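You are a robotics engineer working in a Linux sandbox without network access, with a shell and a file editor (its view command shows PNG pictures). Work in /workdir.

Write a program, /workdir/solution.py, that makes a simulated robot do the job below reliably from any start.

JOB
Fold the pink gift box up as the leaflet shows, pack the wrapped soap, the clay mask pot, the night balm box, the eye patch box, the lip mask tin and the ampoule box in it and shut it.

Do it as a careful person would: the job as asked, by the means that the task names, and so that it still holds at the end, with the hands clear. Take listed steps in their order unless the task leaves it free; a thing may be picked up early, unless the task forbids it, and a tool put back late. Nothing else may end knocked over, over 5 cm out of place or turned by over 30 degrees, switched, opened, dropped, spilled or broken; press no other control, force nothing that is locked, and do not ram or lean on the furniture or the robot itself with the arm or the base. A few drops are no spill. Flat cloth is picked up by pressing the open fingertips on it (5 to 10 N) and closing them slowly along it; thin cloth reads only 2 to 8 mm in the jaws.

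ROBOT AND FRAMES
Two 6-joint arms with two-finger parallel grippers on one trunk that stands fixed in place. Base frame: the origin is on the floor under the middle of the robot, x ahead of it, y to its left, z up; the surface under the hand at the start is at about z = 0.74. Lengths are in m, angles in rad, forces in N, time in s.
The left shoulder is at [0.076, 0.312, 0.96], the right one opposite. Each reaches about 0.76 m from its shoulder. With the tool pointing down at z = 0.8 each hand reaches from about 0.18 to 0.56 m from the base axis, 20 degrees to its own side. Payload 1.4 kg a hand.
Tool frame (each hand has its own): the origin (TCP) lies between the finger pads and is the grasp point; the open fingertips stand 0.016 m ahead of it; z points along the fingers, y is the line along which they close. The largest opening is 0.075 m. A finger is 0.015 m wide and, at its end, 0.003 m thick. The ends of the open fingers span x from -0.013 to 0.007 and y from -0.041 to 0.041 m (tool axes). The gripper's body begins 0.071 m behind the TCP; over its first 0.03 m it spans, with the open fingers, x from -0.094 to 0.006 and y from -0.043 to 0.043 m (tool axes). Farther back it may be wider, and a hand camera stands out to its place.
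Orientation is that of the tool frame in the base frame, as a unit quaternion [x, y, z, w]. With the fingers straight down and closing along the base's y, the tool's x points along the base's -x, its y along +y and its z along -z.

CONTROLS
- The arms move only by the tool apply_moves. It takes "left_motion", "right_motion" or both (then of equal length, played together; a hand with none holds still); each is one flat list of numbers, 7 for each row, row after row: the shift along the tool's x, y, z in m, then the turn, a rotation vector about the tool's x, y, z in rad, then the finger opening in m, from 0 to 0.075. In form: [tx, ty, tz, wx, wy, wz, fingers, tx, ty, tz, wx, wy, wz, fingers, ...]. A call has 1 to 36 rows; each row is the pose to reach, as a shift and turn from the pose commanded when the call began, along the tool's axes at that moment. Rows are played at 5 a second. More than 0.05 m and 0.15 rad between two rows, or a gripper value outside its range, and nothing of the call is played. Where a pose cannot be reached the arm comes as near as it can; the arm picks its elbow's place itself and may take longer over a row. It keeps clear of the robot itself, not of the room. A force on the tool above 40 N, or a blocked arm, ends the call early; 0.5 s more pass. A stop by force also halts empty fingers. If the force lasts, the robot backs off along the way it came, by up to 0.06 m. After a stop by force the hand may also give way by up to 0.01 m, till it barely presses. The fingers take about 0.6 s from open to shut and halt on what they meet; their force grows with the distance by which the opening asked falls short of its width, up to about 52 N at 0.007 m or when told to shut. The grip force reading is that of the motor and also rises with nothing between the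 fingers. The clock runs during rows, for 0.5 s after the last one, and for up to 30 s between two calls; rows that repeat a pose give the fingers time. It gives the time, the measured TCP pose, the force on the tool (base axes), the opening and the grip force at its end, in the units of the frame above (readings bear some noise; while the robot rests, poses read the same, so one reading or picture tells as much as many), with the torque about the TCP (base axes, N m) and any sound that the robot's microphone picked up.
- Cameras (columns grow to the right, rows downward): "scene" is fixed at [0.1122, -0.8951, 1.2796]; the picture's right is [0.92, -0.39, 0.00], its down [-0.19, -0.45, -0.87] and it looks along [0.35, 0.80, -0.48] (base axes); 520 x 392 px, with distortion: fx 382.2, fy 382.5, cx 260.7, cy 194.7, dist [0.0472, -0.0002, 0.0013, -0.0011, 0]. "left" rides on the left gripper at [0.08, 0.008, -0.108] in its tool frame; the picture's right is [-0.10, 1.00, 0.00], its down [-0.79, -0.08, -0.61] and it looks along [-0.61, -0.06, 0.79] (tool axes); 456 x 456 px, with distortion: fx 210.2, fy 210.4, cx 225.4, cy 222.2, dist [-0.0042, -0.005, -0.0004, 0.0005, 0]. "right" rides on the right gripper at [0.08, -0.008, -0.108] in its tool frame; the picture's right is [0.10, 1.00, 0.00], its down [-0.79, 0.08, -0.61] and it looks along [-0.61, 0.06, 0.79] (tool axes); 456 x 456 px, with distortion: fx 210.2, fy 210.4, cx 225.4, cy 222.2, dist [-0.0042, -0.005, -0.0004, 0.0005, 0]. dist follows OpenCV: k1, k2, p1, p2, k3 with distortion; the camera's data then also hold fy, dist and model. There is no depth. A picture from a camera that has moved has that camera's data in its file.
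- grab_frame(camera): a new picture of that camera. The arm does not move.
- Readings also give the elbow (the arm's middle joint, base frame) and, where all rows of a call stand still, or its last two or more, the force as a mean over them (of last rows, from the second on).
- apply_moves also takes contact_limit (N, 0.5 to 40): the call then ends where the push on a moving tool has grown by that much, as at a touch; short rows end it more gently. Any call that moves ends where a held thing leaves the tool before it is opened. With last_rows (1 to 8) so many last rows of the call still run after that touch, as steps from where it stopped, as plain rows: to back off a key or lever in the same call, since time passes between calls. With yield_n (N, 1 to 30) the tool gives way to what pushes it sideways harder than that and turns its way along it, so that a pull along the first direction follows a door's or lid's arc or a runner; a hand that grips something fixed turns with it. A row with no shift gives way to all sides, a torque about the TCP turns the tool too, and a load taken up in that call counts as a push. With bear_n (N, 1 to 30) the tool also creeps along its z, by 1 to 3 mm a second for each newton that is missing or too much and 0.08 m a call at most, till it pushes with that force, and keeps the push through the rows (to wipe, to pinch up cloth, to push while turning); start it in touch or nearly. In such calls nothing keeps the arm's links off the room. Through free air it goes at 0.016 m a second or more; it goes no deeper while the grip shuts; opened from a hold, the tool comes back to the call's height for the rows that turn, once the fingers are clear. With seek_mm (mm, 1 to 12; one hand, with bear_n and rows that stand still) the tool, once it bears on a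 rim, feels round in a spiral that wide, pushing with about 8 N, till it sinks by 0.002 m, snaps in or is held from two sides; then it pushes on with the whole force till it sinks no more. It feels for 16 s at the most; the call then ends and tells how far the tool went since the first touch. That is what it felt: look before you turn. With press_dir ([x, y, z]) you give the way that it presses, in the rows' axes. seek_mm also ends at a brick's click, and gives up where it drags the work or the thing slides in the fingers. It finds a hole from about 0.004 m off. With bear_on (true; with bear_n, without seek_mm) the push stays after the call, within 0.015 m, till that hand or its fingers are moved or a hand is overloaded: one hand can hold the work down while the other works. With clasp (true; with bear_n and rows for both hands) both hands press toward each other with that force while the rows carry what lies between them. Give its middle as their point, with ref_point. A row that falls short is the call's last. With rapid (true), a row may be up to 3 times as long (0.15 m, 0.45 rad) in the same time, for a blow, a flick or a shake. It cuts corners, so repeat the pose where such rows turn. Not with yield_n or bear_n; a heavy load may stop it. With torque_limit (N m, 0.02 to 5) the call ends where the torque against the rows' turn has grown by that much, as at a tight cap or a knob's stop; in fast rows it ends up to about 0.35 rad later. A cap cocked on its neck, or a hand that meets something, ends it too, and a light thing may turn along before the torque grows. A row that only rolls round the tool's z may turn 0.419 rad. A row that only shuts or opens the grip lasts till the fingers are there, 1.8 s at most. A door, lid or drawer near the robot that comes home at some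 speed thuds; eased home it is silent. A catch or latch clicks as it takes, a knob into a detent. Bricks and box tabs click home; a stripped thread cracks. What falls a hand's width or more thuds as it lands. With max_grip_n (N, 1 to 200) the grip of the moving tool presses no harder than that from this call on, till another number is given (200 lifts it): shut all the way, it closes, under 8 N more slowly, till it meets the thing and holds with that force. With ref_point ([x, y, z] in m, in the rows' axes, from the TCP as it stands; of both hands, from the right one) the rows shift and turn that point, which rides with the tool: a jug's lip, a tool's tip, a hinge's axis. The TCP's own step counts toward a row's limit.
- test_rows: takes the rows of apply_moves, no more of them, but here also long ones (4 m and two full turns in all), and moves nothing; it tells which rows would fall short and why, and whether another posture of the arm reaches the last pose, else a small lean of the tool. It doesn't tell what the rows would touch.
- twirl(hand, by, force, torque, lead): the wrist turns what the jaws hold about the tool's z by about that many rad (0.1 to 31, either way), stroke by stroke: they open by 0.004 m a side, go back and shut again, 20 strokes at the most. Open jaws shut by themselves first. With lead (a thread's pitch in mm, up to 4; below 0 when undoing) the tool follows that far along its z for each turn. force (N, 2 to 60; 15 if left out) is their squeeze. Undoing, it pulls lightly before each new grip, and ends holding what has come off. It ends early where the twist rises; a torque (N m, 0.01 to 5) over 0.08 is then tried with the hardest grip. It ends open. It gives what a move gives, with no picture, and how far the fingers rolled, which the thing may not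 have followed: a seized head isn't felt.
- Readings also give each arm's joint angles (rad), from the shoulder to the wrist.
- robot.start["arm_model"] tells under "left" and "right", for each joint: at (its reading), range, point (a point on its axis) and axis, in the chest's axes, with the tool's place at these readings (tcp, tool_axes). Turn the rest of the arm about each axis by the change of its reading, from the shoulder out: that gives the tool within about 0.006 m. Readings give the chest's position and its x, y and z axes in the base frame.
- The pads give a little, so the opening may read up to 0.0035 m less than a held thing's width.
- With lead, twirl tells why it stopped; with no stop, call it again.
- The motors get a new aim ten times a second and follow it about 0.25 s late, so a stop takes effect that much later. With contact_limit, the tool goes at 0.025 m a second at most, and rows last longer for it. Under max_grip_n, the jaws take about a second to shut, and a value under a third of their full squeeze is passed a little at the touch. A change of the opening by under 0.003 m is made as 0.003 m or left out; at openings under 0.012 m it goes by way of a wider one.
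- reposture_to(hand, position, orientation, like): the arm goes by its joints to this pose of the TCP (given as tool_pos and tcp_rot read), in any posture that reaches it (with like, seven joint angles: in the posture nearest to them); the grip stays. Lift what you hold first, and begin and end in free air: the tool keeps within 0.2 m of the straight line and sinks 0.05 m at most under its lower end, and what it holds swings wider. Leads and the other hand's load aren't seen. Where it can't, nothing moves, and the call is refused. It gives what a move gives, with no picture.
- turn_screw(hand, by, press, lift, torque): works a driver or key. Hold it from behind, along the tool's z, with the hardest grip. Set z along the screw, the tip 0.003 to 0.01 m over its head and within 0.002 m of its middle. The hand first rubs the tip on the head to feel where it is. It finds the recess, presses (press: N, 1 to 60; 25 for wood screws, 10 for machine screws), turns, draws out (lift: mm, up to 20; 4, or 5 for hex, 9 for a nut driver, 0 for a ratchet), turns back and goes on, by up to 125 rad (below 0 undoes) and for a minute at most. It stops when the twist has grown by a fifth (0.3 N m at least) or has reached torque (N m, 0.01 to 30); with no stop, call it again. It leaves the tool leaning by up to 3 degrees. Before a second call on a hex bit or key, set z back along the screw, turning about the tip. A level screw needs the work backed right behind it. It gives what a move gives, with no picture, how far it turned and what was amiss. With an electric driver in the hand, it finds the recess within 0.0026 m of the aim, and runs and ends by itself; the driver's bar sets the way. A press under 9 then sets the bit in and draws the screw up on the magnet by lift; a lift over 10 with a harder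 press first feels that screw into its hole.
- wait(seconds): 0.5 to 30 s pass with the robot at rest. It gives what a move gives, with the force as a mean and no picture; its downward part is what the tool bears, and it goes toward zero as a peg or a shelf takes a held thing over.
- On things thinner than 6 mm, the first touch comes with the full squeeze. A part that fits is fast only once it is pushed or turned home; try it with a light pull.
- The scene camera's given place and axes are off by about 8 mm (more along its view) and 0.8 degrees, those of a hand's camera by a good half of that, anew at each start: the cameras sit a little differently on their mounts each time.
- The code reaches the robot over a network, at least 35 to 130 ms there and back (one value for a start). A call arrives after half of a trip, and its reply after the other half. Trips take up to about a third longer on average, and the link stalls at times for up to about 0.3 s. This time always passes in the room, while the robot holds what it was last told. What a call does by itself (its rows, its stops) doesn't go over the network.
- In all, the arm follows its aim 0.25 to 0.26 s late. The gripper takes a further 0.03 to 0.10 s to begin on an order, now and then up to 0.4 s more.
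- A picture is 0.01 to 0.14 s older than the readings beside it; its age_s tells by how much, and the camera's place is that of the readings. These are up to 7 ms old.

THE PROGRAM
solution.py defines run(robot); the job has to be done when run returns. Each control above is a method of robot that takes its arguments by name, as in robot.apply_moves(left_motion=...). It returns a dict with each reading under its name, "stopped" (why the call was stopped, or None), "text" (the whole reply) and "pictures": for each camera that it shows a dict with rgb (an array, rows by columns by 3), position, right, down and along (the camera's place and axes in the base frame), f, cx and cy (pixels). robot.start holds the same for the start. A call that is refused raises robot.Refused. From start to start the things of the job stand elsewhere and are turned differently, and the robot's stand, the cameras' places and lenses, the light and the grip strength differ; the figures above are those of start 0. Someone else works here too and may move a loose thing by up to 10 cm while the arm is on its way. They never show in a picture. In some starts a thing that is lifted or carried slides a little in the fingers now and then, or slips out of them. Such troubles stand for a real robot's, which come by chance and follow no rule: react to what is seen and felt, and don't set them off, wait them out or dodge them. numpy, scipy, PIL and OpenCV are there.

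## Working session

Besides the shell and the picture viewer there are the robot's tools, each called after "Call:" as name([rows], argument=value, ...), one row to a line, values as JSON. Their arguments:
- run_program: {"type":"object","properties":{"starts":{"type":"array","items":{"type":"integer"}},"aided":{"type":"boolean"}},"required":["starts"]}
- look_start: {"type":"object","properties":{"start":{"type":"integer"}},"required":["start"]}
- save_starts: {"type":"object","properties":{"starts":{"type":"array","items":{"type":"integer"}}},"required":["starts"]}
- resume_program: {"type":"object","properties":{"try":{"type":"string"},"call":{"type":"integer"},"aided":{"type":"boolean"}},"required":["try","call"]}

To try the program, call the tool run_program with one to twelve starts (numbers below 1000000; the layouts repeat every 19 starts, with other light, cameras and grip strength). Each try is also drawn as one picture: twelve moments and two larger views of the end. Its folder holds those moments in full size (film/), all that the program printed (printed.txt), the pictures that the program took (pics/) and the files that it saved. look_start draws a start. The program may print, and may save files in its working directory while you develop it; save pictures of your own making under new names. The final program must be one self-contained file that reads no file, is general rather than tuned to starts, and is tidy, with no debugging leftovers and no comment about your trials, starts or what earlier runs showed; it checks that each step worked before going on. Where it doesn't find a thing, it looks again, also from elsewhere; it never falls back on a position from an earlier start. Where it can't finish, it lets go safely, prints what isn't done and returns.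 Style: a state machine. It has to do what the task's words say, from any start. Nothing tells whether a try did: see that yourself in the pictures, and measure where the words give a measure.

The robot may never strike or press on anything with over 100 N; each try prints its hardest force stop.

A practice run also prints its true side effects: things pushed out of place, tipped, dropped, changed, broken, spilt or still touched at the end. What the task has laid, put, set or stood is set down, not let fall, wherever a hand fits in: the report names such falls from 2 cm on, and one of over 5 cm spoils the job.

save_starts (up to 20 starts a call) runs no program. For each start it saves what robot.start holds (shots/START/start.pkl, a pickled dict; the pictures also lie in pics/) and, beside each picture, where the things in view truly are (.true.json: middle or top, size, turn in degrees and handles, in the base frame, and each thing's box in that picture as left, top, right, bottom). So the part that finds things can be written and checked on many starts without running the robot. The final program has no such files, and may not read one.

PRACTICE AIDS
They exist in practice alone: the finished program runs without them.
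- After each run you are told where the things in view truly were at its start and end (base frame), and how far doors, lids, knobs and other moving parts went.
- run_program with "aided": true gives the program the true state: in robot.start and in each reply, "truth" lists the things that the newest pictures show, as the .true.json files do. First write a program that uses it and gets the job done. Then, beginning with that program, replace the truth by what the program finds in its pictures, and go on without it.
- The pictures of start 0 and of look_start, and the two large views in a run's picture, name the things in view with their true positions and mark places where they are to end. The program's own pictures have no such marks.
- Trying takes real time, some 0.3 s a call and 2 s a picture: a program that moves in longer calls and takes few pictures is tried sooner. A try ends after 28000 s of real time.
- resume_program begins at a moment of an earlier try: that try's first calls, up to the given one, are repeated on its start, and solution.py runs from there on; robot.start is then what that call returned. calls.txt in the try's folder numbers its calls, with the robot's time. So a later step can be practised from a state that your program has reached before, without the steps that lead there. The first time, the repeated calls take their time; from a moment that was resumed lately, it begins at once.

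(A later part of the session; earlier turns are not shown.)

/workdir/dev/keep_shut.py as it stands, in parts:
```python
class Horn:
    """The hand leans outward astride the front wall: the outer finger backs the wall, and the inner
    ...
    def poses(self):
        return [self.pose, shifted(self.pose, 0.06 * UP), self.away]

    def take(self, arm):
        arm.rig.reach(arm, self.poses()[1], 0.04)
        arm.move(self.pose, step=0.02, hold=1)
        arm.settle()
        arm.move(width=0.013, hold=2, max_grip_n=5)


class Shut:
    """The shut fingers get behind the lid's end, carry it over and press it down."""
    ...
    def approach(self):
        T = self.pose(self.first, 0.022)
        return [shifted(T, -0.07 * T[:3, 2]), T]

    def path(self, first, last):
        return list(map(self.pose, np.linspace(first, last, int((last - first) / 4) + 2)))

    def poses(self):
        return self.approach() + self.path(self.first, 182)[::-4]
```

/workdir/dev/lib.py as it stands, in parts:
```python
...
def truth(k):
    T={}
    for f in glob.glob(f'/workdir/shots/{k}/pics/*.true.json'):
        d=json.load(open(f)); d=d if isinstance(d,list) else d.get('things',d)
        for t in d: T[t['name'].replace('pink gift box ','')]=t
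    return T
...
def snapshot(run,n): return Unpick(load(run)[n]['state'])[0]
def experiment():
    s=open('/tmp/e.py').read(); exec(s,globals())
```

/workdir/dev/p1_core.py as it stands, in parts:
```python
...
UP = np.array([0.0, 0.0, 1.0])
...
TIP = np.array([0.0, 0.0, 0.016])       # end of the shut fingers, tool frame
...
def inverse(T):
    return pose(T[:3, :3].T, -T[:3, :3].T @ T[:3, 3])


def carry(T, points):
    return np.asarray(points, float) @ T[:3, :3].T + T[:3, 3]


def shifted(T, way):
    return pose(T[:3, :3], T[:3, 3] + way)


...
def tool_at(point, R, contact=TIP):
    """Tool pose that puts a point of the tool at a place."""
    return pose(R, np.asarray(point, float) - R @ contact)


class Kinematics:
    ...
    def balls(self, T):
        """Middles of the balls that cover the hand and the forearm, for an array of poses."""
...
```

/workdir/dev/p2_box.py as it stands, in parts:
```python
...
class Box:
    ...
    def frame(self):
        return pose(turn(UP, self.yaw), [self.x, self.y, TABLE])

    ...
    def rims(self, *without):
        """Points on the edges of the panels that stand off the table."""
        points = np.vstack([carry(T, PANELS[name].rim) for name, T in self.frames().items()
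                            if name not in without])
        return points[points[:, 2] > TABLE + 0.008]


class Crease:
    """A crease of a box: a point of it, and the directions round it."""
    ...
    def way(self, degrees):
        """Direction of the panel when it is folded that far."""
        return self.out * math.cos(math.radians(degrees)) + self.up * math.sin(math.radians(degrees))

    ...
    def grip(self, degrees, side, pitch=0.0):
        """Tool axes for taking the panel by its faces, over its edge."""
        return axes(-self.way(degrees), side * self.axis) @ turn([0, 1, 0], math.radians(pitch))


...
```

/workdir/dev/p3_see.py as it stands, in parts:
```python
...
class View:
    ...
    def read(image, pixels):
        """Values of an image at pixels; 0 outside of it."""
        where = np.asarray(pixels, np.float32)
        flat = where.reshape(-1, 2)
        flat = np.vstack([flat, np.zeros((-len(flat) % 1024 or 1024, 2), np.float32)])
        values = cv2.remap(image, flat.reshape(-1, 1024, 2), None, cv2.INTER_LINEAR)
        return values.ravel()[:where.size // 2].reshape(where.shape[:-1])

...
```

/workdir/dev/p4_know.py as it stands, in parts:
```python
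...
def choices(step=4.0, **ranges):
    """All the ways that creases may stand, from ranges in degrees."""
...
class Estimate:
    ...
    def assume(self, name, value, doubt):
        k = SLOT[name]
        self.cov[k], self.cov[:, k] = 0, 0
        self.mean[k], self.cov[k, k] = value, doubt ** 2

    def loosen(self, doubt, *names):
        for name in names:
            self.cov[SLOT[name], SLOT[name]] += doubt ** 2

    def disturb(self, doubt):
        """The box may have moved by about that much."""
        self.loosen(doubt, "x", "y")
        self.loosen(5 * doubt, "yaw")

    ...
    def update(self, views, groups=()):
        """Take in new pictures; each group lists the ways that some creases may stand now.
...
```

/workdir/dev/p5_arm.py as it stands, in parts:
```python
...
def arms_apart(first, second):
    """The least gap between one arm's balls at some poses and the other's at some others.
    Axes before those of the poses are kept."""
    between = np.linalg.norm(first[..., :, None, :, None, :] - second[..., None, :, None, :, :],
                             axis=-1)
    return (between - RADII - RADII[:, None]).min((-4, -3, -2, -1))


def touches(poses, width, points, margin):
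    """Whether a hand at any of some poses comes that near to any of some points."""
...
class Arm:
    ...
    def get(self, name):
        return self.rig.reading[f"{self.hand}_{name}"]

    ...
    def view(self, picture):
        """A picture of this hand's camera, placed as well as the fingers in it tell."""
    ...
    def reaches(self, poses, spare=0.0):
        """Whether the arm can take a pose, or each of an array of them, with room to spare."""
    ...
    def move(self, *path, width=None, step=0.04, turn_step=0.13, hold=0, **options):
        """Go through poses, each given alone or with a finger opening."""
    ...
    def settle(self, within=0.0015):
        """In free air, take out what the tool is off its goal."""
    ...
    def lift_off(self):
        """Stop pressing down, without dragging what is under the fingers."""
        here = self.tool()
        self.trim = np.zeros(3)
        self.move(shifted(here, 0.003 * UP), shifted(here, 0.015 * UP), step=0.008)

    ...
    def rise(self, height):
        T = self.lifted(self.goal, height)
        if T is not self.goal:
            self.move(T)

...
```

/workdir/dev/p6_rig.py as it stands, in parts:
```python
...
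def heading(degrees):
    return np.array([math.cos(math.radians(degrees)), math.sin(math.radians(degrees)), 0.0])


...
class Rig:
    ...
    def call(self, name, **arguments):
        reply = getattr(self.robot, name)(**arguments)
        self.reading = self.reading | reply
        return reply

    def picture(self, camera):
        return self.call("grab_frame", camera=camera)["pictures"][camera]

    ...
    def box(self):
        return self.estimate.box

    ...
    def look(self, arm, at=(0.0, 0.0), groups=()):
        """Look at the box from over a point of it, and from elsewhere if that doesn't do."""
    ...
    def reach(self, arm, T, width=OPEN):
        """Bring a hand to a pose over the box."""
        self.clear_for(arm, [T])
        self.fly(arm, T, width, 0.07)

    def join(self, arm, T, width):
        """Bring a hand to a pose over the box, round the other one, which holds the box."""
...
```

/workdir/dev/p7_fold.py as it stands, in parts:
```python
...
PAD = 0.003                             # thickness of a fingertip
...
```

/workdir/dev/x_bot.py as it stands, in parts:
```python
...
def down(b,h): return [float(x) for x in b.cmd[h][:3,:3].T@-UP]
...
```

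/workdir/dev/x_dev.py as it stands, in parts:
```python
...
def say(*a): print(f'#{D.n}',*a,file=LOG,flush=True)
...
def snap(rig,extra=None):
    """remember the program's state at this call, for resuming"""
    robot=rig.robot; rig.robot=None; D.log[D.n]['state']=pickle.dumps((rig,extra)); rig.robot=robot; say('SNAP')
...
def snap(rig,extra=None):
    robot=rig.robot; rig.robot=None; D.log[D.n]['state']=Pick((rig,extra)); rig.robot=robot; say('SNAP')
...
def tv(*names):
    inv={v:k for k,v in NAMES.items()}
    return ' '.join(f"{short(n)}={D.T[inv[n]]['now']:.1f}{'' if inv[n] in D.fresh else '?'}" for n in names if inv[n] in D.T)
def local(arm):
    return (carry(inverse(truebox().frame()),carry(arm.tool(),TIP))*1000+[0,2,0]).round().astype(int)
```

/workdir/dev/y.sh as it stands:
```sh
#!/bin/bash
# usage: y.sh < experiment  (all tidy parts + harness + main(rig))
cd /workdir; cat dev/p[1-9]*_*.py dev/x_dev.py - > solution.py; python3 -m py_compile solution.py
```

```bash
cd /workdir; cat dev/p4_know.py; echo; cat /tmp/e.py; cat dev/lib.py
```

```text
# ---------------------------------------------------------------- what is known

SLOT = {name: k for k, name in enumerate(["x", "y", "yaw"] + CREASES)}
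OWN = len(SLOT)
ERRORS = {"left": slice(OWN, OWN + 9), "right": slice(OWN + 9, OWN + 18),
          "scene": slice(OWN + 18, OWN + 24)}
VIEW_DOUBT = np.repeat([0.0012, 0.005], 3)      # what is left of a camera's error in each picture


def choices(step=4.0, **ranges):
    """All the ways that creases may stand, from ranges in degrees."""
    found = [{}]
    for name, (low, high) in ranges.items():
        angles = np.radians(np.linspace(low, high, int((high - low) / step) + 2))
        found = [folds | {name.replace("_", " "): angle} for folds in found for angle in angles]
    return found


class Estimate:
    """The box's place and creases, each arm's errors (offsets of its joints and its base) and
    the error of the scene camera's pose, with their covariance."""

    def __init__(self):
        arm = np.diag(np.r_[np.radians([0.5, 0.4, 0.4, 3.0, 1.8, 1.8]), 0.004, 0.004, 0.004])
        arm[6, 3] = 0.25 * arm[3, 3]        # the wrist's offset is made up for at the base
        self.mean = np.zeros(OWN + 24)
        self.cov = block_diag(np.eye(3), 1e-5 * np.eye(OWN - 3), arm @ arm.T, arm @ arm.T,
                              np.diag(np.repeat([0.008, 0.014], 3) ** 2))

    @staticmethod
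    def box_of(state):
        return Box(*state[:3], dict(zip(CREASES, state[3:OWN])))

    @property
    def box(self):
        return self.box_of(self.mean)

    def angle(self, crease):
        return math.degrees(self.mean[SLOT[crease]])

    def doubt(self, name):
        return math.sqrt(self.cov[SLOT[name], SLOT[name]])

    def assume(self, name, value, doubt):
        k = SLOT[name]
        self.cov[k], self.cov[:, k] = 0, 0
        self.mean[k], self.cov[k, k] = value, doubt ** 2

    def loosen(self, doubt, *names):
        for name in names:
            self.cov[SLOT[name], SLOT[name]] += doubt ** 2

    def disturb(self, doubt):
        """The box may have moved by about that much."""
        self.loosen(doubt, "x", "y")
        self.loosen(5 * doubt, "yaw")

    def place(self, box, doubt):
        for name, value, scale in (("x", box.x, 1), ("y", box.y, 1), ("yaw", box.yaw, 5)):
            self.assume(name, value, scale * doubt)

    @staticmethod
    def arm_gain(J):
        """How an arm's errors move its tool."""
        return np.c_[J, np.eye(6)[:, :3]]

    def arm_error(self, hand, J):
        return self.arm_gain(J) @ self.mean[ERRORS[hand]]

    def search(self, views, box, reach, groups=()):
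        """Slide and turn the box, and try the creases' choices, till it covers the pink best."""
        def cover(box):
            return sum(view.cover(box) for view in views)
        for step in np.geomspace(max(reach / 2, 0.004), 0.002, 4):
            for group in groups if step > 0.003 else ():
                box = max((box.folded(folds) for folds in group), key=cover)
            best = cover(box)
            for _ in range(8):
                moves = [box.moved(box.x + dx, box.y + dy, box.yaw + 6 * da) for dx, dy, da
                         in step * np.vstack([np.eye(3), -np.eye(3)])]
                moves += [box.turned(side * 6 * step, [0, v, 0])
                          for side in (1, -1) for v in (0.12, -0.15)]
                scores = [cover(moved) for moved in moves]
                if max(scores) <= best:
                    break
                box, best = moves[int(np.argmax(scores))], max(scores)
        return box

    def refine(self, views, state, reaches, without=()):
        """Fit everything to the edges in the pictures, from a first guess. It gives the state
        with each view's own error, its information, and each view's matches."""
        size = len(self.mean)
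        prior = block_diag(np.linalg.inv(self.cov), *[np.diag(VIEW_DOUBT ** -2.0)] * len(views))
        centre = np.r_[self.mean, np.zeros(6 * len(views))]
        state = np.r_[state, centre[len(state):]]
        left_out = sum((CARRIES[name] for name in without), np.zeros(len(PANELS), int)) > 0
        gains = [np.zeros((6, len(state))) for _ in views]
        for k, (view, gain) in enumerate(zip(views, gains)):
            gain[:, ERRORS[view.camera]] = view.gain
            gain[:, size + 6 * k:size + 6 * k + 6] = np.eye(6)
        for reach in reaches:
            box, rows, misses, weights, edges = self.box_of(state), [], [], [], []
            for view, gain in zip(views, gains):
                view.correct(gain @ state)
                seen = Edges(view, box)
                miss, sure = seen.match(reach)
                own, camera = seen.slopes(box, CREASES)
                row = camera @ gain
                row[:, :OWN] = own
                rows.append(row)
                misses.append(miss)
                weights.append(0.5 * sure * ~left_out[seen.owner] * (~seen.line | (reach < 9)))
                edges.append(seen)
            step, information, weight = robust_step(
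                np.vstack(rows), np.concatenate(misses), np.concatenate(weights),
                prior, state - centre, reach)
            state = state + step
        for view, gain in zip(views, gains):
            view.correct(gain @ state)
        found = 2 * weight[np.concatenate([seen.outline for seen in edges])]
        return state, information, found

    def update(self, views, groups=()):
        """Take in new pictures; each group lists the ways that some creases may stand now.
        It tells whether the pictures bear the box out, and only then keeps what they show."""
        for view in views:
            view.correct(view.gain @ self.mean[ERRORS[view.camera]])
        box = self.search(views, self.box, 2 * self.doubt("x"), groups)
        loose = [name for group in groups for name in group[0]]
        for name in loose:
            self.assume(name, box.folds[name], 0.15)
        state = np.r_[box.x, box.y, box.yaw, self.mean[3:]]
        unsure = any(np.diag(self.cov)[ERRORS[view.camera]][3] > 4e-4 for view in views)
        state = self.refine(views, state, (24, 17, 12, 8, 5) if unsure else (10, 7, 5), loose)[0]
        for group in groups:
            box = self.box_of(state)
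            boxes = sorted((box.folded(folds) for folds in group),
                           key=lambda box: -sum(view.cover(box) for view in views))[:40]
            box = max(boxes, key=lambda box: sum(
                Edges(view, box).evidence() + view.cover(box) / 12 for view in views))
            for name in group[0]:
                state[SLOT[name]] = self.mean[SLOT[name]] = box.folds[name]
        state, information, found = self.refine(views, state, (5, 4, 3, 3))
        self.agreement = found.sum() / (len(found) + 10)
        if self.agreement < 0.4:
            return False
        size = len(self.mean)
        self.mean, self.cov = state[:size], np.linalg.inv(information)[:size, :size]
        return True

    def find(self, view):
        """Look for the box anywhere on the table, in the scene picture."""
        view.correct(self.mean[ERRORS["scene"]])
        x, y = np.meshgrid(np.arange(0.1, 0.85, 0.005), np.arange(-0.8, 0.5, 0.005))
        pink = view.read(view.pink, view.project(np.stack([x, y, np.full(x.shape, TABLE)], -1)))
        count, labels, stats, _ = cv2.connectedComponentsWithStats(
            cv2.erode((pink > 0.2).astype(np.uint8), np.ones((3, 3))))
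        if count < 2:
            return False
        blob = labels == 1 + np.argmax(stats[1:, cv2.CC_STAT_AREA])
        middle = self.box.moved(0, 0, 0).corners().mean(0)
        boxes = []
        for yaw in np.radians(np.arange(-180, 180, 15)):
            off = turn(UP, yaw) @ middle
            boxes.append(self.box.moved(x[blob].mean() - off[0], y[blob].mean() - off[1], yaw))
        boxes = sorted(boxes, key=view.cover)[-8:]
        self.place(max((self.search([view], box, 0.05) for box in boxes), key=view.cover), 0.02)
        return True

RESUME=('053_start5',634,586)
class Hoist:
    def __init__(s,box,wing,pitch):
        s.box,s.wing=box,wing; s.sign=PANELS[wing].out[0]
        F=box.frame()[:3,:3]; s.inward=-s.sign*F[:,0]
        s.axes=F@upright(-90,-pitch)
        s.axes=turn(F[:,1],-s.sign*math.radians(3))@s.axes
    def pose(s,back,lid):
        T=s.box.folded({'back':math.radians(back),'lid':math.radians(lid)}).frames()[s.wing]
        return tool_at(carry(T,[s.sign*0.1235,-0.2405,0]),s.axes,[0.001,0,0.009])
    def path(s,*stops):
        return [s.pose(*p) for a,b in zip(stops,stops[1:]) for p in np.linspace(a,b,int(np.abs(np.subtract(a,b)).max()/5)+2)[1:]]
    def poses(s): return [s.pose(0,0),shifted(s.pose(0,0),0.07*UP),s.pose(45,0),s.pose(92,0),s.pose(45,42),shifted(s.pose(42,20),0.05*UP)]
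class Horn:
    """The hand leans outward astride the front wall: the outer finger backs the wall, and the inner
    one guides the flap in, like a shoehorn."""

    def __init__(self, box, along, side, pitch):
        crease = Crease(box, "front", along)
        self.pose = tool_at(crease.point - 0.0044 * crease.out + 0.042 * UP,
                            crease.grip(60, side, pitch))
        self.away = shifted(self.pose, 0.06 * crease.way(70))

    def poses(self):
        return [self.pose, shifted(self.pose, 0.06 * UP), self.away]

    def take(self, arm):
        arm.rig.reach(arm, self.poses()[1], 0.04)
        arm.move(self.pose, step=0.02, hold=1)
        arm.settle()
        arm.move(width=0.013, hold=2, max_grip_n=5)


class Shut:
    """The shut fingers get behind the lid's end, carry it over and press it down."""

    def __init__(self, box, along, side, lean, pitch):
        self.box, self.along, self.lean = box, along, lean
        self.crease = Crease(box, "back", along)
        self.axes = self.crease.grip(90 - lean, side, pitch)
        self.first = math.degrees(box.folds["back"] + box.folds["lid"])

    def pose(self, slant, clear=0.0):
        """For an angle of the lid over the table behind the box."""
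        back = np.interp(slant, [self.first, 98], [math.degrees(self.box.folds["back"]), 90])
        edge = self.crease.at(0.052, back) + 0.142 * self.crease.way(slant)
        depth = np.interp(slant, [130, 160], [0.035, 0.025])
        return tool_at(edge - depth * self.crease.way(max(slant, 90 - self.lean))
                       + (0.003 + clear) * self.crease.way(max(slant, 90 - self.lean) - 90), self.axes)

    def approach(self):
        T = self.pose(self.first, 0.022)
        return [shifted(T, -0.07 * T[:3, 2]), T]

    def path(self, first, last):
        return list(map(self.pose, np.linspace(first, last, int((last - first) / 4) + 2)))

    def poses(self):
        return self.approach() + self.path(self.first, 182)[::-4]
SQ={(side,pitch):0.1*abs(pitch)+3*(side<0) for side in (1,-1) for pitch in (0,15,-15,28,-28)}
def true_item(item):
    t=D.T[item.name]; item.place=pose(turn(UP,math.radians(t['yaw'])),[*t['centre'][:2],t['foot_top_z'][0]])
def main(rig,extra):
    E=rig.estimate
    def show(arm): say('S',local(arm),f"w {arm.get('gripper_width')*1000:.0f}",np.round(arm.get('force')),tv('back','lid','flap','near wing','far wing','top'))
    swing_up(rig,'flap',0,98,96); E.disturb(0.01); rig.look(rig.right,(0,-0.22),[choices(3,flap=(30,80))]); snap(rig,1)
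    for k in range(3):
        if np.hypot(E.mean[0]-0.37,E.mean[1]+0.06)>0.02: rig.slide(np.array([0.37,-0.06,0.1]))
    snap(rig,1)
    for name in ('near back ear','far back ear'):
        arm=held_stroke(rig,name,lambda box,*k:Squeeze(box,name,*k),SQ,rig.holds([('floor',0.036),('floor',0)]),12)
        show(arm); E.disturb(0.005); rig.look(arm,(0,-0.05),[[{name:a} for a in np.radians(np.arange(60,110,4))]])
    snap(rig,1)
    way=Way(rig.right,Hoist(rig.model,'far wing',0).poses(),kind=('far wing',0))
    gap=lambda h:arms_apart(rig.right.kin.balls(rig.place@way.poses),rig.left.kin.balls(rig.place@h.poses))
    hold=max([h for h in rig.holds([('floor',0.036)],[{'back':math.radians(91)}]) if h.arm is rig.left and h.reached(rig.place[None],0)[0]],key=gap)
    say(way.kind,hold.point,gap(hold))
    rig.pin(hold,14); R=way.arm; S=Hoist(rig.box,*way.kind)
    rig.join(R,shifted(S.pose(0,0),0.07*UP),0.04); E.disturb(0.006); E.update([rig.view('right'),rig.view('scene')]); S=Hoist(rig.box,*way.kind); R.move(shifted(S.pose(0,0),0.03*UP),hold=1); R.settle(); R.move(S.pose(0,0),step=0.015,hold=1); show(R)
    R.move(width=0,hold=2,max_grip_n=4); show(R); R.trim=R.trim+0.005*UP
    stops=[(0,0),(25,0),(50,0),(65,0),(78,0),(45,0)]
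    for a,b in zip(stops,stops[1:]): R.move(*S.path(a,b),hold=1); show(R)
    R.move(width=0.016,hold=1,max_grip_n=200); R.move(shifted(R.goal,-0.05*S.axes[:,2])); show(R)
    rig.unpin(hold)
    E.disturb(0.005); rig.look(rig.left,(0,-0.03),[choices(5,back=(0,70),lid=(-10,20))]); snap(rig,1)
    items=goods()
    for it in items: true_item(it)
    for it in items:
        for k in range(4):
            true_item(it); grip,goal,final=plan_carry(rig,it,items); arm=grip.arm; was=it.place
            say(it.name,arm.hand,grip.cost,final,goal[:3,3])
            rig.reach(arm,it.place@grip.poses[1]); rig.picture(arm.hand); true_item(it)
            if apart(was,it.place)[0]>0.005: continue
            take(rig,it,grip); put(rig,grip,goal); it.place=goal; rig.picture(arm.hand)
            if final: break
    E.disturb(0.005); rig.look(rig.left,(0,0.0)); snap(rig,1)
    for it in items: say(it.name,carry(inverse(truebox().frame()),D.T[it.name]['centre'])*1000+[0,2,0])
import pickle,json,glob,os,sys,time
for f in sorted(glob.glob('/workdir/dev/p[1-9]*_*.py')): exec(compile(open(f).read(),f,'exec'))
np.set_printoptions(linewidth=200,suppress=True,precision=3)
def load(run): return pickle.load(open(f'/workdir/runs/{run}/log.pkl','rb'))
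def meas(l,h): return pose(Rotation.from_quat(l[h+'_tcp_rot']).as_matrix(),l[h+'_tool_pos'])
NAMES={'right side':'near','left side':'far','front wall':'front','wall top':'top','inner wall':'inner','back wall':'back','lid':'lid','lid flap':'flap','right lid wing':'near wing','left lid wing':'far wing','right front ear':'near front ear','left front ear':'far front ear','right back ear':'near back ear','left back ear':'far back ear'}
def truebox(T):
    b=T['pink gift box']; return Box(b['centre'][0],b['centre'][1],np.radians((b['yaw']+360)%360-180),{v:np.radians(T[k]['now']) for k,v in NAMES.items() if k in T})
def draw(view,box,scale=2,reach=3,gamma=0.6):
    im=cv2.resize((255*(view.rgb[...,::-1]/255.)**gamma).astype(np.uint8),None,fx=scale,fy=scale,interpolation=cv2.INTER_CUBIC)
    e=Edges(view,box); m,s=e.match(reach)
    for p,o,l,k in zip(e.pixels,e.outline,e.line,s):
        cv2.circle(im,tuple(int(v) for v in ((p+0.5)*scale-0.5).round()),1,((0,255,0) if o else (255,0,0) if l else (255,255,0)) if k>0.2 else (0,0,255),-1)
    return im
def sheet(ims,cols,out='/workdir/v/a.png'):
    H=max(i.shape[0] for i in ims);W=max(i.shape[1] for i in ims)
    ims=[cv2.copyMakeBorder(i,0,H-i.shape[0],0,W-i.shape[1],0) for i in ims]
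    while len(ims)%cols: ims.append(np.zeros_like(ims[0]))
    cv2.imwrite(out,np.vstack([np.hstack(ims[r:r+cols]) for r in range(0,len(ims),cols)]))
def truth(k):
    T={}
    for f in glob.glob(f'/workdir/shots/{k}/pics/*.true.json'):
        d=json.load(open(f)); d=d if isinstance(d,list) else d.get('things',d)
        for t in d: T[t['name'].replace('pink gift box ','')]=t
    return T
def start(k): return pickle.load(open(f'/workdir/shots/{k}/start.pkl','rb'))
class R_: pass
def mkrig(s):
    r=R_(); r.start=s; return Rig(r)
def layout_rig(k):
    src=open('/workdir/dev/x_dev.py').read(); g=globals(); g['ST']=k
    exec(src[src.index('XE=['):src.index('def begin')],g)
    rig=mkrig(start(k)); rig.estimate.place(truebox(truth(k)),0.001); stub_room(rig); return rig
import io
class _U(pickle.Unpickler):
    def persistent_load(s,i): return globals()[i]
def Unpick(b): return _U(io.BytesIO(b)).load()
def replay(L,n,k=0):
    """estimate before, views and groups of the look that ended at call n"""
    E,vs,groups=Unpick(L[n]['updates'][k]); views=[]
    for i,(cam,given,pivot,gain,free) in enumerate(vs):
        m=max(j for j in L if j<=n and cam in L[j]['pics'])
        v=View(L[m]['pics'][cam],cam); v.pose=v.given=given; v.pivot,v.gain,v.free=pivot,gain,free.astype(np.float32); views.append(v)
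    return E,views,groups
def looks(L): return [n for n in L if 'updates' in L[n]]
def snapshot(run,n): return Unpick(load(run)[n]['state'])[0]
def experiment():
    s=open('/tmp/e.py').read(); exec(s,globals())
```

```bash
cd /workdir; grep -v " tip \[" runs/064_start5/log.txt | cut -c1-200; python3 -c "
exec(open('/workdir/dev/lib.py').read())
T=truth(5)
for k in ('pink gift box','lid','lid flap','right lid wing','inner wall','back wall'): print(T[k])
"
```

```text
#890 3.1 0.03755806707899153 (0.04, 1, 30, -15) (0.04, -1, 15)
#895 S [39 75 43] [2. 0. 3.] [2. 0. 3.] [364 -128 0 y10 t0] ne back=33.7? lid=-1.2? flap=95.3 nw=93.6 fw=91.3? top=81.9 near=90.2 far=88.8
#898 S [ -39 -236   60] [-5.  2.  1.] [ 2. -1.  2.] [364 -128 0 y10 t0] fa back=33.7? lid=-1.3 flap=95.3 nw=93.6 fw=91.3 top=81.9 near=90.2? far=88.9
#898 SNAP
#899 S [ -35 -154  133] [ 4. -2. -1.] [ 2. -0.  2.] [364 -128 0 y10 t0] fa back=33.7? lid=3.7 flap=95.3 nw=93.6 fw=91.3 top=81.9 near=90.2? far=88.9
#900 S [-39 -77 159] [-2.  0. -1.] [1. 1. 3.] [364 -128 0 y10 t0] fa back=33.7? lid=8.5 flap=95.3 nw=93.6 fw=91.3 top=81.9 near=90.2? far=88.9
#901 S [-40 -35 154] [ 4. -2.  0.] [2. 1. 3.] [364 -128 0 y10 t0] fa back=33.7? lid=22.7 flap=95.3 nw=93.6 fw=91.3 top=81.9 near=90.2? far=88.9
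#902 S [-40  -3 138] [-0. -0.  2.] [1. 1. 3.] [364 -128 0 y10 t0] fa back=33.7? lid=40.9 flap=95.3 nw=93.6 fw=91.3 top=81.9 near=90.2? far=88.9
#903 S [-41  17 125] [ 1. -1.  1.] [2. 0. 2.] [364 -128 0 y10 t0] fa back=33.7? lid=52.6 flap=95.3 nw=93.6 fw=91.3 top=81.9 near=90.2? far=88.9
#904 S [-42  31 111] [ 0. -2.  2.] [1. 0. 2.] [364 -128 0 y10 t0] fa back=33.7? lid=61.7 flap=95.2 nw=93.6 fw=91.3 top=81.9 near=90.2? far=88.9
#905 S [-42  40  97] [ 1. -2.  4.] [ 1. -0.  4.] [364 -128 0 y10 t0] fa back=33.7? lid=69.3 flap=103.0 nw=93.6 fw=91.3 top=81.9 near=90.2? far=88.9
#906 S [-42  43  88] [ 0. -1.  3.] [0. 0. 2.] [364 -128 0 y10 t0] fa back=33.7? lid=74.3 flap=108.0 nw=93.6 fw=91.3 top=81.9 near=90.2? far=88.9
#907 S [-42  46  79] [-0. -1.  3.] [1. 1. 2.] [364 -128 0 y10 t0] ne back=33.7? lid=78.4 flap=108.8 nw=93.6 fw=91.3 top=81.9 near=90.2 far=88.9?
#909 SNAP
#910 S [-47  46  80] [ 1. -1.  2.] [ 5. -3. -3.] [373 -122 0 y14 t0] ne back=33.7? lid=78.9 flap=97.1 nw=93.6 fw=91.3 top=81.9 near=90.2 far=88.9?
#911 S [-48  47  70] [-0. -1.  3.] [ 4. -3. -1.] [373 -122 0 y14 t0] ne back=33.7? lid=82.9 flap=95.7 nw=93.6 fw=91.3 top=81.9 near=90.2 far=88.9?
#912 S [-48  49  62] [ 1. -2.  3.] [ 4. -2. -3.] [373 -122 0 y14 t0] ne back=33.7? lid=86.8 flap=94.8 nw=93.6 fw=91.3 top=81.9 near=90.2 far=88.9?
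#913 S [-48  48  58] [-1. -0.  3.] [ 4. -1. -1.] [373 -122 0 y14 t0] ne back=33.7? lid=88.7 flap=94.8 nw=93.6 fw=91.3? top=81.9 near=90.2 far=88.9?
#914 S [-48  49  54] [-0. -2.  2.] [ 4. -2. -1.] [373 -122 0 y14 t0] ne back=33.7? lid=90.4 flap=94.7 nw=93.6 fw=91.3? top=81.9 near=90.2 far=88.9?
#915 S [-48  48  50] [-0. -2.  6.] [ 4. -2. -2.] [373 -122 0 y14 t0] ne back=33.7? lid=92.1 flap=94.8 nw=93.6 fw=91.3? top=81.9 near=90.2 far=88.9?
#916 S [-49  48  49] [ 0. -5. 13.] [ 4. -2. -2.] [373 -121 0 y13 t0] ne back=33.7? lid=92.0 flap=94.9 nw=93.6 fw=91.3? top=81.9 near=90.2 far=88.9?
#917 S [-47  49  63] [ 1. -0. -3.] [ 3. -2. -2.] [373 -121 0 y13 t0] ne back=33.7? lid=86.9 flap=94.8 nw=93.6 fw=91.3? top=81.9 near=90.2 far=88.9?
#918 S [-41  49 140] [-0. -0. -2.] [ 4. -2. -2.] [373 -121 0 y13 t0] fa back=33.7? lid=57.3 flap=94.7 nw=93.6 fw=91.3 top=81.9 near=90.2? far=89.6
#921 S [-48  48 139] [ 1. -0. -2.] [ 3. -1. -0.] [373 -121 0 y13 t0] ne back=83.1 lid=57.3 flap=94.7 nw=93.6 fw=91.3? top=81.9 near=90.2 far=89.6
#921 SNAP
{'name': 'pink gift box', 'centre': [0.446, -0.199, 0.741], 'size': [0.192, 0.149, 0.002], 'yaw': 176.0, 'tilt': 0, 'foot_top_z': [0.74, 0.742], 'box': [-18, 157, 90, 237]}Traceback (most recent call last):
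  File "<string>", line 4, in <module>
    for k in ('pink gift box','lid','lid flap','right lid wing','inner wall','back wall'): print(T[k])
                                                                                                 ~^^^
KeyError: 'lid'
```

```bash
cd /workdir; cp /tmp/e.py dev/keep_e065.py; cat > /tmp/e.py <<'EOF'
RESUME=('065_start5',816)
EOF
cat dev/keep_shut.py >> /tmp/e.py; cat >> /tmp/e.py <<'EOF'
class Nudge:
    def __init__(s,box,along,side,lean,pitch):
        s.crease=Crease(box,'front',along); s.side=side; s.axes=s.crease.grip(90-lean,side,pitch)
    def at(s,v,z):
        return tool_at(s.crease.point+(v-0.0745)*s.crease.out+z*UP,s.axes,[0.0015,s.side*PAD,TIP[2]])
    def on(s,beta,phi,c,off=0.0):
        p=np.array([-0.078,0.052,0])+0.142*heading(beta)+c*heading(beta-phi)+off*heading(beta-phi+90)
        return s.at(p[0],p[1])
def main(rig,extra):
    L,R=rig.left,rig.right
    def show(arm,pic=False):
        if pic: rig.picture('scene')
        say('S',local(R),local(L),np.round(R.get('force')),np.round(L.get('force')),truth()[:22],tv('back','lid','flap','top'))
    H=Horn(rig.box,0.04,-1,15); H.take(L); show(L)
    rig.estimate.disturb(0.005); rig.estimate.update([rig.view('left'),rig.view('scene')])
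    S=Shut(rig.box,0.04,1,30,-15); N=Nudge(rig.box,0.04,-1,30,15); over,down=S.approach(); rig.join(R,over,0.0); R.move(down,step=0.025,hold=1); R.settle(0.003); show(R)
    stops=[S.first,60,90,110,130]
    for a,b in zip(stops,stops[1:]): R.move(*S.path(a,b),hold=1); show(R,True)
    L.move(width=0.02,hold=1,max_grip_n=200); L.move(H.away,step=0.015); L.move(N.at(0.135,0.10),width=0); show(L)
    R.move(*S.path(130,156),hold=1); show(R,True); snap(rig,(H,S,N))
    L.move(N.on(24,48,0.034,0.025),hold=1); L.settle(); show(L); rig.picture('left')
    for phi in (55,70,85,95,100): L.move(N.on(24,phi,0.036),step=0.008,hold=1); show(L,phi>80)
    snap(rig,(H,S,N))
    R.move(*S.path(156,161),hold=1); L.move(N.at(0.061,0.066),step=0.008,hold=1); show(L)
    for a,b in ((161,165),(165,169)): R.move(*S.path(a,b),hold=1); show(R,True)
    L.move(N.at(0.09,0.075),N.at(0.13,0.1),step=0.015); show(R,True); snap(rig,(H,S,N))
    stops=[169,174,178,182,185]
    for a,b in zip(stops,stops[1:]): R.move(*S.path(a,b),hold=1); show(R)
    R.lift_off(); show(R); R.rise(0.14); show(R); rig.call('wait',seconds=10); rig.picture('right'); show(R,True); snap(rig,(H,S,N))
EOF
python3 - <<'EOF'
exec(open('/workdir/dev/lib.py').read()); experiment()
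rig=snapshot('065_start5',816); L,R=rig.left,rig.right
H=Horn(rig.box,0.04,-1,15);S=Shut(rig.box,0.04,1,30,-15); N=Nudge(rig.box,0.04,-1,30,15)
print(L.reaches(H.poses()),R.reaches(S.poses()))
ps=[N.at(0.135,0.1),N.on(24,48,0.034,0.025),N.on(24,70,0.036),N.on(24,100,0.036),N.at(0.061,0.066)]
print(L.reaches(ps),[round(float(arms_apart(L.kin.balls([p]),R.kin.balls(S.path(156,161)))),3) for p in ps])
F=inverse(rig.box.frame())
for p in ps: print(carry(F,carry(p,TIP)),carry(F,carry(p,[0,-0.003,0.016])))
EOF
dev/y.sh < /tmp/e.py
```

```text
[ True  True  True] [ True  True  True  True  True  True  True  True  True  True  True  True  True]
[ True  True  True  True  True] [0.082, 0.063, 0.057, 0.043, 0.04]
[0.041 0.137 0.099] [0.041 0.135 0.101]
[0.041 0.095 0.118] [0.041 0.093 0.119]
[0.041 0.079 0.083] [0.041 0.077 0.084]
[0.041 0.063 0.074] [0.041 0.06  0.075]
[0.041 0.063 0.065] [0.041 0.061 0.067]
```

Call:
resume_program(try="065_start5", call=816, aided=true)

```text
start 5: the program ran to its end; ended at 1320 s after 52 calls; force stops 0; side effects: gift box flap is still touched; picture: runs/066_start5/film.png
truly, at the start (base frame, m): pink gift box middle [0.446, -0.199, 0.741], turned 176.0 degrees; wrapped soap middle [0.505, 0.244, 0.755], turned -86.0 degrees; pink gift box inside top [0.446, -0.2, 0.742], turned 176.0 degrees; clay mask pot middle [0.52, 0.155, 0.755], turned -69.0 degrees; night balm box middle [0.599, 0.169, 0.755], turned -87.0 degrees; eye patch box middle [0.426, 0.231, 0.754], turned -77.0 degrees; lip mask tin middle [0.441, 0.142, 0.753], turned -90.0 degrees; ampoule box middle [0.584, 0.257, 0.753], turned -78.0 degrees; pink gift box right front ear middle [0.332, -0.089, 0.741], turned to -0.0 degrees (shut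 90.0, open 0.0); pink gift box right side middle [0.324, -0.19, 0.741], turned to 0.0 degrees (shut 90.0, open 0.0); goods tray middle [0.512, 0.2, 0.747], turned -81.0 degrees; pink gift box inner wall middle [0.458, -0.042, 0.741], turned to -0.0 degrees (shut 90.0, open 0.0); pink gift box wall top middle [0.456, -0.07, 0.741], turned to -0.0 degrees (shut 90.0, open 0.0); pink gift box front wall middle [0.453, -0.099, 0.741], turned to -0.0 degrees (shut 90.0, open 0.0); pink gift box right back ear middle [0.317, -0.29, 0.741], turned to 0.0 degrees (shut 90.0, open 0.0); pink gift box back wall middle [0.438, -0.299, 0.741], turned to -0.0 degrees (shut 90.0, open 0.0)
truly, at the end (base frame, m): pink gift box middle [0.367, -0.064, 0.741], turned 178.0 degrees; clay mask pot middle [0.311, -0.031, 0.753], turned -79.0 degrees; pink gift box lid flap middle [0.37, -0.006, 0.878], turned to 27.1 degrees (shut 90.0, open 0.0); pink gift box right lid wing middle [0.276, -0.068, 0.82], turned to 93.4 degrees (shut 90.0, open 0.0); pink gift box wall top middle [0.37, 0.009, 0.793], turned to 84.5 degrees (shut 90.0, open 0.0); pink gift box lid middle [0.366, -0.086, 0.834], turned to 60.5 degrees (shut 90.0, open 0.0); pink gift box front wall middle [0.37, 0.011, 0.767], turned to 89.5 degrees (shut 90.0, open 0.0); pink gift box inner wall middle [0.37, 0.006, 0.768], turned to 94.7 degrees (shut 90.0, open 0.0); pink gift box right side middle [0.271, -0.06, 0.767], turned to 89.1 degrees (shut 90.0, open 0.0); pink gift box right back ear middle [0.296, -0.133, 0.767], turned to 89.2 degrees (shut 90.0, open 0.0); pink gift box back wall middle [0.364, -0.141, 0.767], turned to 84.0 degrees (shut 90.0, open 0.0); goods tray middle [0.513, 0.2, 0.747], turned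 -81.0 degrees; gift box leaflet middle [0.731, -0.204, 0.873], turned -96.0 degrees
truly, parts that move: pink gift box right front ear turns from 90 (shut) to 0 (open) degrees: -0 at the start, -0 to -0 on the way, -0 at the end; pink gift box right side turns from 90 (shut) to 0 (open) degrees: 0 at the start, 0 to 91.5 on the way, 89.1 at the end; pink gift box inner wall turns from 90 (shut) to 0 (open) degrees: -0 at the start, -0 to 94.7 on the way, 94.7 at the end; pink gift box wall top turns from 90 (shut) to 0 (open) degrees: -0 at the start, -0 to 84.8 on the way, 84.5 at the end; pink gift box front wall turns from 90 (shut) to 0 (open) degrees: -0 at the start, -0 to 89.5 on the way, 89.5 at the end; pink gift box right back ear turns from 90 (shut) to 0 (open) degrees: 0 at the start, 0 to 172 on the way, 89.2 at the end; pink gift box back wall turns from 90 (shut) to 0 (open) degrees: -0 at the start, -0.1 to 90.6 on the way, 84 at the end; pink gift box left lid wing turns from 90 (shut) to 0 (open) degrees: 92.3 at the start, 89.8 to 92.4 on the way, 91 at the end
```

```bash
cd /workdir; grep -v " tip \[" runs/066_start5/log.txt | cut -c1-200
```

```text
#821 S [-136 -315  200] [38 73 42] [-1. -0. -0.] [-7.  2.  1.] [372 -56 0 y4 t0] near back=21.2 lid=-1.3? flap=47.6? top=84.6
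#823 LOOK good True 0.42 at 0.367 -0.058 4 err [-4.7  0.4 -0.3] near 89/89 far 91/89 front 88/90 top 86/85 inner 95/95 back 21/21 flap 46/48? nw 96/94? fw 93/91? nfe 90/90? ffe 90/90 nbe 95/95? fbe 93
#826 S [ -58 -258   25] [39 72 42] [-5.  0.  3.] [-4.  2.  1.] [374 -56 0 y6 t0] far= back=21.2? lid=-0.9 flap=61.1 top=84.6
#828 S [ -46 -161  133] [37 72 42] [ 1. -0. -3.] [7. 2. 2.] [373 -53 0 y5 t0] far= back=21.2? lid=4.5 flap=39.7 top=84.6
#830 S [-48 -86 160] [37 72 42] [-1. -1. -2.] [ 6. -0.  2.] [373 -53 0 y5 t0] far= back=21.2? lid=7.1 flap=39.7 top=84.6
#832 S [-46 -45 157] [37 72 42] [-4. -3.  1.] [4. 1. 3.] [373 -53 0 y5 t0] far= back=21.2? lid=18.4 flap=39.7 top=84.6
#834 S [-46 -11 140] [38 72 42] [-2. -3.  2.] [4. 2. 2.] [372 -53 0 y5 t0] far= back=21.2? lid=38.2 flap=39.7 top=84.5
#837 S [-46 -10 139] [ 41 133  94] [-3. -2.  0.] [ 2. -0. -2.] [373 -53 0 y5 t0] near back=21.2? lid=38.7 flap=39.7 top=84.5
#839 S [-47  27 107] [ 41 133  95] [-0. -1.  3.] [-1.  0. -1.] [373 -53 0 y5 t0] near back=21.2? lid=63.4 flap=39.8 top=84.5
#839 SNAP
#842 S [-46  27 107] [ 34  94 115] [-1. -1.  2.] [ 4. -1. -1.] [373 -53 0 y5 t0] near back=21.2? lid=63.5 flap=39.8 top=84.5
#844 S [-46  27 107] [34 85 92] [ 0. -1.  2.] [-1.  1.  3.] [373 -53 0 y5 t0] near back=87.8 lid=68.9 flap=60.1 top=84.5
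#845 S [-46  27 107] [33 79 84] [-1. -2.  2.] [-6.  4.  1.] [373 -53 0 y5 t0] near back=86.0 lid=71.6 flap=72.3 top=84.5
#847 S [-43  33 107] [34 81 78] [-1. -1.  2.] [-7.  5.  1.] [369 -61 0 y2 t0] near back=86.0? lid=74.0 flap=70.9 top=84.5
#849 S [-41  35 107] [35 81 75] [-0. -1.  2.] [-7.  4.  2.] [366 -65 0 y0 t0] near back=86.0? lid=74.7 flap=70.8 top=84.5
#851 S [-42  36 107] [33 80 74] [-1. -1.  2.] [-8.  4.  1.] [367 -67 0 y-1 t0] nea back=86.0? lid=74.9 flap=72.5 top=84.5
#851 SNAP
#853 S [-43  42  97] [33 80 67] [-2. -2.  2.] [-0.  2.  2.] [367 -67 0 y-1 t0] nea back=86.0? lid=77.2 flap=74.2 top=84.5
#855 S [-43  45  90] [33 80 66] [ 0. -2.  3.] [-0.  2.  2.] [367 -67 0 y-1 t0] nea back=86.0? lid=78.2 flap=72.3 top=84.5
#857 S [-43  48  82] [33 81 66] [ 0. -0.  2.] [-2.  2.  2.] [367 -68 0 y-1 t0] nea back=86.0? lid=81.6 flap=59.9 top=84.5
#859 S [-43  48  82] [ 30 146  95] [-0. -1.  2.] [ 7. -2. -1.] [367 -68 0 y-1 t0] nea back=87.1 lid=81.5 flap=48.4 top=84.5
#859 SNAP
#860 S [-43  50  73] [ 29 147  96] [ 0. -1.  3.] [ 6. -1. -2.] [367 -68 0 y-1 t0] nea back=88.1 lid=84.9 flap=48.4 top=84.5
#861 S [-43  51  66] [ 29 147  97] [-1. -0.  4.] [ 5. -1. -2.] [367 -68 0 y-1 t0] nea back=89.0 lid=87.2 flap=43.8 top=84.5
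#862 S [-43  53  59] [ 29 147  96] [-2. -3.  8.] [ 4. -2. -1.] [367 -68 0 y-1 t0] nea back=90.5 lid=88.2 flap=11.8 top=84.5
#863 S [-42  53  58] [ 26 144  96] [-0. -4. 14.] [ 4. -1. -2.] [367 -64 0 y-2 t0] nea back=90.6 lid=88.4 flap=5.1 top=84.5
#864 S [-43  53  75] [ 26 144  97] [ 0.  1. -3.] [ 4. -2. -1.] [367 -64 0 y-2 t0] nea back=90.0 lid=82.8 flap=23.5 top=84.5
#865 S [-37  56 144] [ 26 144  97] [-0.  1. -2.] [ 4. -1. -1.] [367 -64 0 y-2 t0] nea back=90.0? lid=60.6 flap=25.0 top=84.5
#868 S [-43  52 143] [ 26 144  97] [ 1.  1. -2.] [ 3. -0. -1.] [367 -64 0 y-2 t0] nea back=84.0 lid=60.5 flap=27.1 top=84.5
#868 SNAP
```

```bash
cd /workdir; cat > /tmp/e.py <<'EOF'
RESUME=('065_start5',816)
class Shut:
    """The shut fingers get behind the lid's end, carry it over and press it down."""

    def __init__(self, box, along, side, lean, pitch):
        self.box, self.along, self.lean = box, along, lean
        self.crease = Crease(box, "back", along)
        self.axes = self.crease.grip(90 - lean, side, pitch)
        self.first = math.degrees(box.folds["back"] + box.folds["lid"])

    def pose(self, slant, clear=0.0):
        """For an angle of the lid over the table behind the box."""
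        back = np.interp(slant, [self.first, 98], [math.degrees(self.box.folds["back"]), 90])
        edge = self.crease.at(0.052, back) + 0.142 * self.crease.way(slant)
        depth = np.interp(slant, [60, 100], [0.012, 0.025])
        return tool_at(edge - depth * self.crease.way(max(slant, 90 - self.lean))
                       + (0.003 + clear) * self.crease.way(max(slant, 90 - self.lean) - 90), self.axes)

    def approach(self):
        T = self.pose(self.first, 0.022)
        return [shifted(T, -0.07 * T[:3, 2]), T]

    def path(self, first, last):
        return list(map(self.pose, np.linspace(first, last, int((last - first) / 4) + 2)))

    def poses(self):
        return self.approach() + self.path(self.first, 176)[::-4]
class Nudge:
    def __init__(s,box,along,side,lean,pitch):
        s.crease=Crease(box,'front',along); s.side=side; s.axes=s.crease.grip(90-lean,side,pitch)
    def at(s,v,z):
        return tool_at(s.crease.point+(v-0.0745)*s.crease.out+z*UP,s.axes,[0.0015,s.side*PAD,TIP[2]])
    def on(s,beta,phi,c,off=0.0):
        p=np.array([-0.076,0.052,0])+0.142*heading(beta)+c*heading(beta-phi)+off*heading(beta-phi+90)
        return s.at(p[0],p[1])
class Corner:
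    W=0.06
    def __init__(s,box,along,side,pitch):
        s.crease=Crease(box,'back',along); s.side=side; s.axes=s.crease.grip(52,side,pitch)
    def pose(s,beta,clear=0.0):
        z=0.0528+0.046*math.tan(math.radians(beta))
        return tool_at(s.crease.point+(clear-0.046)*s.crease.out+z*UP,s.axes,[0.0015-0.0055*0,s.side*s.W/2,TIP[2]])
def main(rig,extra):
    L,R=rig.left,rig.right; E=rig.estimate
    def show(arm,pic=False):
        if pic: rig.picture('scene')
        say('S',local(R),local(L),np.round(R.get('force')),np.round(L.get('force')),truth()[:22],tv('back','lid','flap','top'))
    S=Shut(rig.box,0.0,1,35,0); over,down=S.approach(); rig.reach(R,over,0.0); R.move(down,step=0.025,hold=1); R.settle(0.003); show(R)
    stops=[S.first,45,70,100,130,155,172]
    for a,b in zip(stops,stops[1:]): R.move(*S.path(a,b),hold=1); show(R)
    R.move(*S.path(130,172)[::-1]); R.rise(0.19); show(R,True)
    E.disturb(0.01); E.assume('back',1.45,0.1); E.assume('lid',1.0,0.1); rig.look(L,(0,0.06),[choices(4,back=(60,90),lid=(35,70)),choices(4,flap=(30,70))]); snap(rig,1)
    C=Corner(rig.box,0,1,0); N=Nudge(rig.box,0.0,-1,30,15)
    rig.join(R,C.pose(58,0.012),C.W); R.settle(); R.move(C.pose(42,0.012),C.pose(30,0.008),C.pose(30,0.0),step=0.008,hold=1); show(R,True); R.settle(); show(R)
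    rig.join(L,N.on(30,48,0.03,0.03),0.0); L.settle(); E.disturb(0.004); E.loosen(0.15,'lid','back','flap'); E.update([rig.view('left'),rig.view('scene')]); N=Nudge(rig.box,0.0,-1,30,15); snap(rig,(C,N))
    for phi in (55,70,85,97): L.move(N.on(30,phi,0.033),step=0.008,hold=1); show(L,phi>80)
    L.settle(); show(L)
    R.move(C.pose(24),hold=1); L.move(N.at(0.061,0.079),step=0.008,hold=1); show(L)
    R.move(C.pose(19),hold=1); L.move(N.at(0.061,0.066),step=0.008,hold=1); show(L,True)
    for b in (14,9): R.move(C.pose(b),hold=1); show(R,True)
    L.move(N.at(0.09,0.075),N.at(0.13,0.1),step=0.015); show(R,True); snap(rig,(C,N))
    for b in (4,0,-5,-10): R.move(C.pose(b),hold=1); show(R)
    R.move(C.pose(0,0.006),C.pose(55,0.012),step=0.015); show(R); rig.call('wait',seconds=10); rig.picture('right'); show(R,True); snap(rig,(C,N))
EOF
python3 - <<'EOF'
exec(open('/workdir/dev/lib.py').read()); experiment()
rig=snapshot('065_start5',816); L,R=rig.left,rig.right
F=inverse(rig.box.frame())
for side in (1,-1):
  for pitch in (0,15,-15):
    S=Shut(rig.box,0.0,side,35,pitch); C=Corner(rig.box,0,side,pitch); N=Nudge(rig.box,0.0,side,30,pitch)
    ps=[N.at(0.135,0.1),N.on(30,48,0.034,0.025),N.on(30,70,0.036),N.on(30,100,0.036),N.at(0.061,0.066)]
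    print(side,pitch,R.reaches(S.poses()).all(),touches(S.approach(),0,rig.box.rims(),0.006),R.reaches([C.pose(58,0.012),C.pose(0)]),L.reaches(ps).all())
C=Corner(rig.box,0,1,0)
for b in (30,0): print(carry(F,carry(C.pose(b),[[0,0.03,0.016],[0,-0.03,0.016]])))
EOF
dev/y.sh < /tmp/e.py
```

```text
1 0 True False [ True  True] False
1 15 False True [ True  True] False
1 -15 True False [ True  True] False
-1 0 False False [False False] True
-1 15 False True [False False] True
-1 -15 False False [False False] True
[[ 0.002 -0.028  0.08 ]
 [ 0.002 -0.076  0.043]]
[[ 0.002 -0.028  0.054]
 [ 0.002 -0.076  0.017]]
```

Call:
resume_program(try="065_start5", call=816, aided=true)

```text
start 5: the program ran to its end; ended at 1267 s after 7 calls; force stops 0; side effects: gift box lid is still touched; gift box flap is still touched; picture: runs/067_start5/film.png
truly, at the start (base frame, m): pink gift box middle [0.446, -0.199, 0.741], turned 176.0 degrees; wrapped soap middle [0.505, 0.244, 0.755], turned -86.0 degrees; pink gift box inside top [0.446, -0.2, 0.742], turned 176.0 degrees; clay mask pot middle [0.52, 0.155, 0.755], turned -69.0 degrees; night balm box middle [0.599, 0.169, 0.755], turned -87.0 degrees; eye patch box middle [0.426, 0.231, 0.754], turned -77.0 degrees; lip mask tin middle [0.441, 0.142, 0.753], turned -90.0 degrees; ampoule box middle [0.584, 0.257, 0.753], turned -78.0 degrees; pink gift box right front ear middle [0.332, -0.089, 0.741], turned to -0.0 degrees (shut 90.0, open 0.0); pink gift box right side middle [0.324, -0.19, 0.741], turned to 0.0 degrees (shut 90.0, open 0.0); goods tray middle [0.512, 0.2, 0.747], turned -81.0 degrees; pink gift box inner wall middle [0.458, -0.042, 0.741], turned to -0.0 degrees (shut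 90.0, open 0.0); pink gift box wall top middle [0.456, -0.07, 0.741], turned to -0.0 degrees (shut 90.0, open 0.0); pink gift box front wall middle [0.453, -0.099, 0.741], turned to -0.0 degrees (shut 90.0, open 0.0); pink gift box right back ear middle [0.317, -0.29, 0.741], turned to 0.0 degrees (shut 90.0, open 0.0); pink gift box back wall middle [0.438, -0.299, 0.741], turned to -0.0 degrees (shut 90.0, open 0.0)
truly, at the end (base frame, m): pink gift box middle [0.368, 0.018, 0.741], turned -175.0 degrees; wrapped soap middle [0.315, -0.017, 0.753], turned -86.0 degrees; pink gift box inside top [0.368, 0.017, 0.742], turned -175.0 degrees; clay mask pot middle [0.308, 0.041, 0.753], turned -71.0 degrees; night balm box middle [0.422, 0.056, 0.753], turned -175.0 degrees; eye patch box middle [0.426, -0.007, 0.752], turned -87.0 degrees; lip mask tin middle [0.37, 0.048, 0.751], turned 97.0 degrees; ampoule box middle [0.364, -0.015, 0.751], turned -85.0 degrees; pink gift box lid flap middle [0.378, -0.099, 0.952], turned to -10.3 degrees (shut 90.0, open 0.0); pink gift box lid middle [0.376, -0.082, 0.861], turned to 9.9 degrees (shut 90.0, open 0.0); pink gift box right lid wing middle [0.284, -0.071, 0.867], turned to 93.7 degrees (shut 90.0, open 0.0); pink gift box left lid wing middle [0.467, -0.055, 0.867], turned to 91.0 degrees (shut 90.0, open 0.0); pink gift box back wall middle [0.375, -0.064, 0.766], turned to 71.8 degrees (shut 90.0, open 0.0); pink gift box right back ear middle [0.305, -0.057, 0.767], turned to 94.8 degrees (shut 90.0, open 0.0); pink gift box right side middle [0.272, 0.01, 0.767], turned to 89.0 degrees (shut 90.0, open 0.0); pink gift box wall top middle [0.362, 0.091, 0.793], turned to 84.6 degrees (shut 90.0, open 0.0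)
truly, parts that move: pink gift box right front ear turns from 90 (shut) to 0 (open) degrees: -0 at the start, -0 to 89.6 on the way, 89.6 at the end; pink gift box right side turns from 90 (shut) to 0 (open) degrees: 0 at the start, 0 to 89 on the way, 89 at the end; pink gift box inner wall turns from 90 (shut) to 0 (open) degrees: -0 at the start, -0 to 94.6 on the way, 94.6 at the end; pink gift box wall top turns from 90 (shut) to 0 (open) degrees: -0 at the start, -0 to 84.6 on the way, 84.6 at the end; pink gift box front wall turns from 90 (shut) to 0 (open) degrees: -0 at the start, -0 to 89.5 on the way, 89.5 at the end; pink gift box right back ear turns from 90 (shut) to 0 (open) degrees: 0 at the start, 0 to 95 on the way, 94.8 at the end; pink gift box back wall turns from 90 (shut) to 0 (open) degrees: -0 at the start, -0 to 71.8 on the way, 71.8 at the end; pink gift box left back ear turns from 90 (shut) to 0 (open) degrees: 93.7 at the start, 93.6 to 93.7 on the way, 93.6 at the end
```

```bash
cd /workdir; grep -v " tip \[" runs/067_start5/log.txt | cut -c1-220
```

```text
#819 S [  -4 -269   42] [-20  -1 140] [-5.  2.  1.] [-1.  1. -1.] [373 -54 0 y5 t0] near back=21.1? lid=-1.2 flap=47.6 top=84.6
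#820 S [  -2 -210  120] [-20  -1 140] [ 2. -1. -2.] [-1. -0. -1.] [373 -54 0 y5 t0] near back=21.1? lid=1.8 flap=47.9 top=84.6
#821 S [  -3 -145  163] [-20  -1 141] [ 0. -1. -1.] [ 0. -1. -1.] [373 -54 0 y5 t0] near back=21.1? lid=5.2 flap=47.9 top=84.6
#822 S [  -4 -128  167] [-23 -64 141] [ 5. -1.  0.] [-0.  1. -1.] [372 12 1 y2 t1] near= back=70.6 lid=3.2 flap=5.6 top=84.6?
#823 SHORT an: row 7 (row 7: the arm would meet the other arm; short by 0.004 m and 0.0 rad)
#823 TROUBLE the right hand was stopped: out of reach
```

```bash
cd /workdir; sed -i 's/over,down=S.approach(); rig.reach(R,over,0.0)/over,down=S.approach(); rig.fly(L,L.berth); rig.reach(R,over,0.0)/' /tmp/e.py; dev/y.sh < /tmp/e.py
```

```text
(no output)
```

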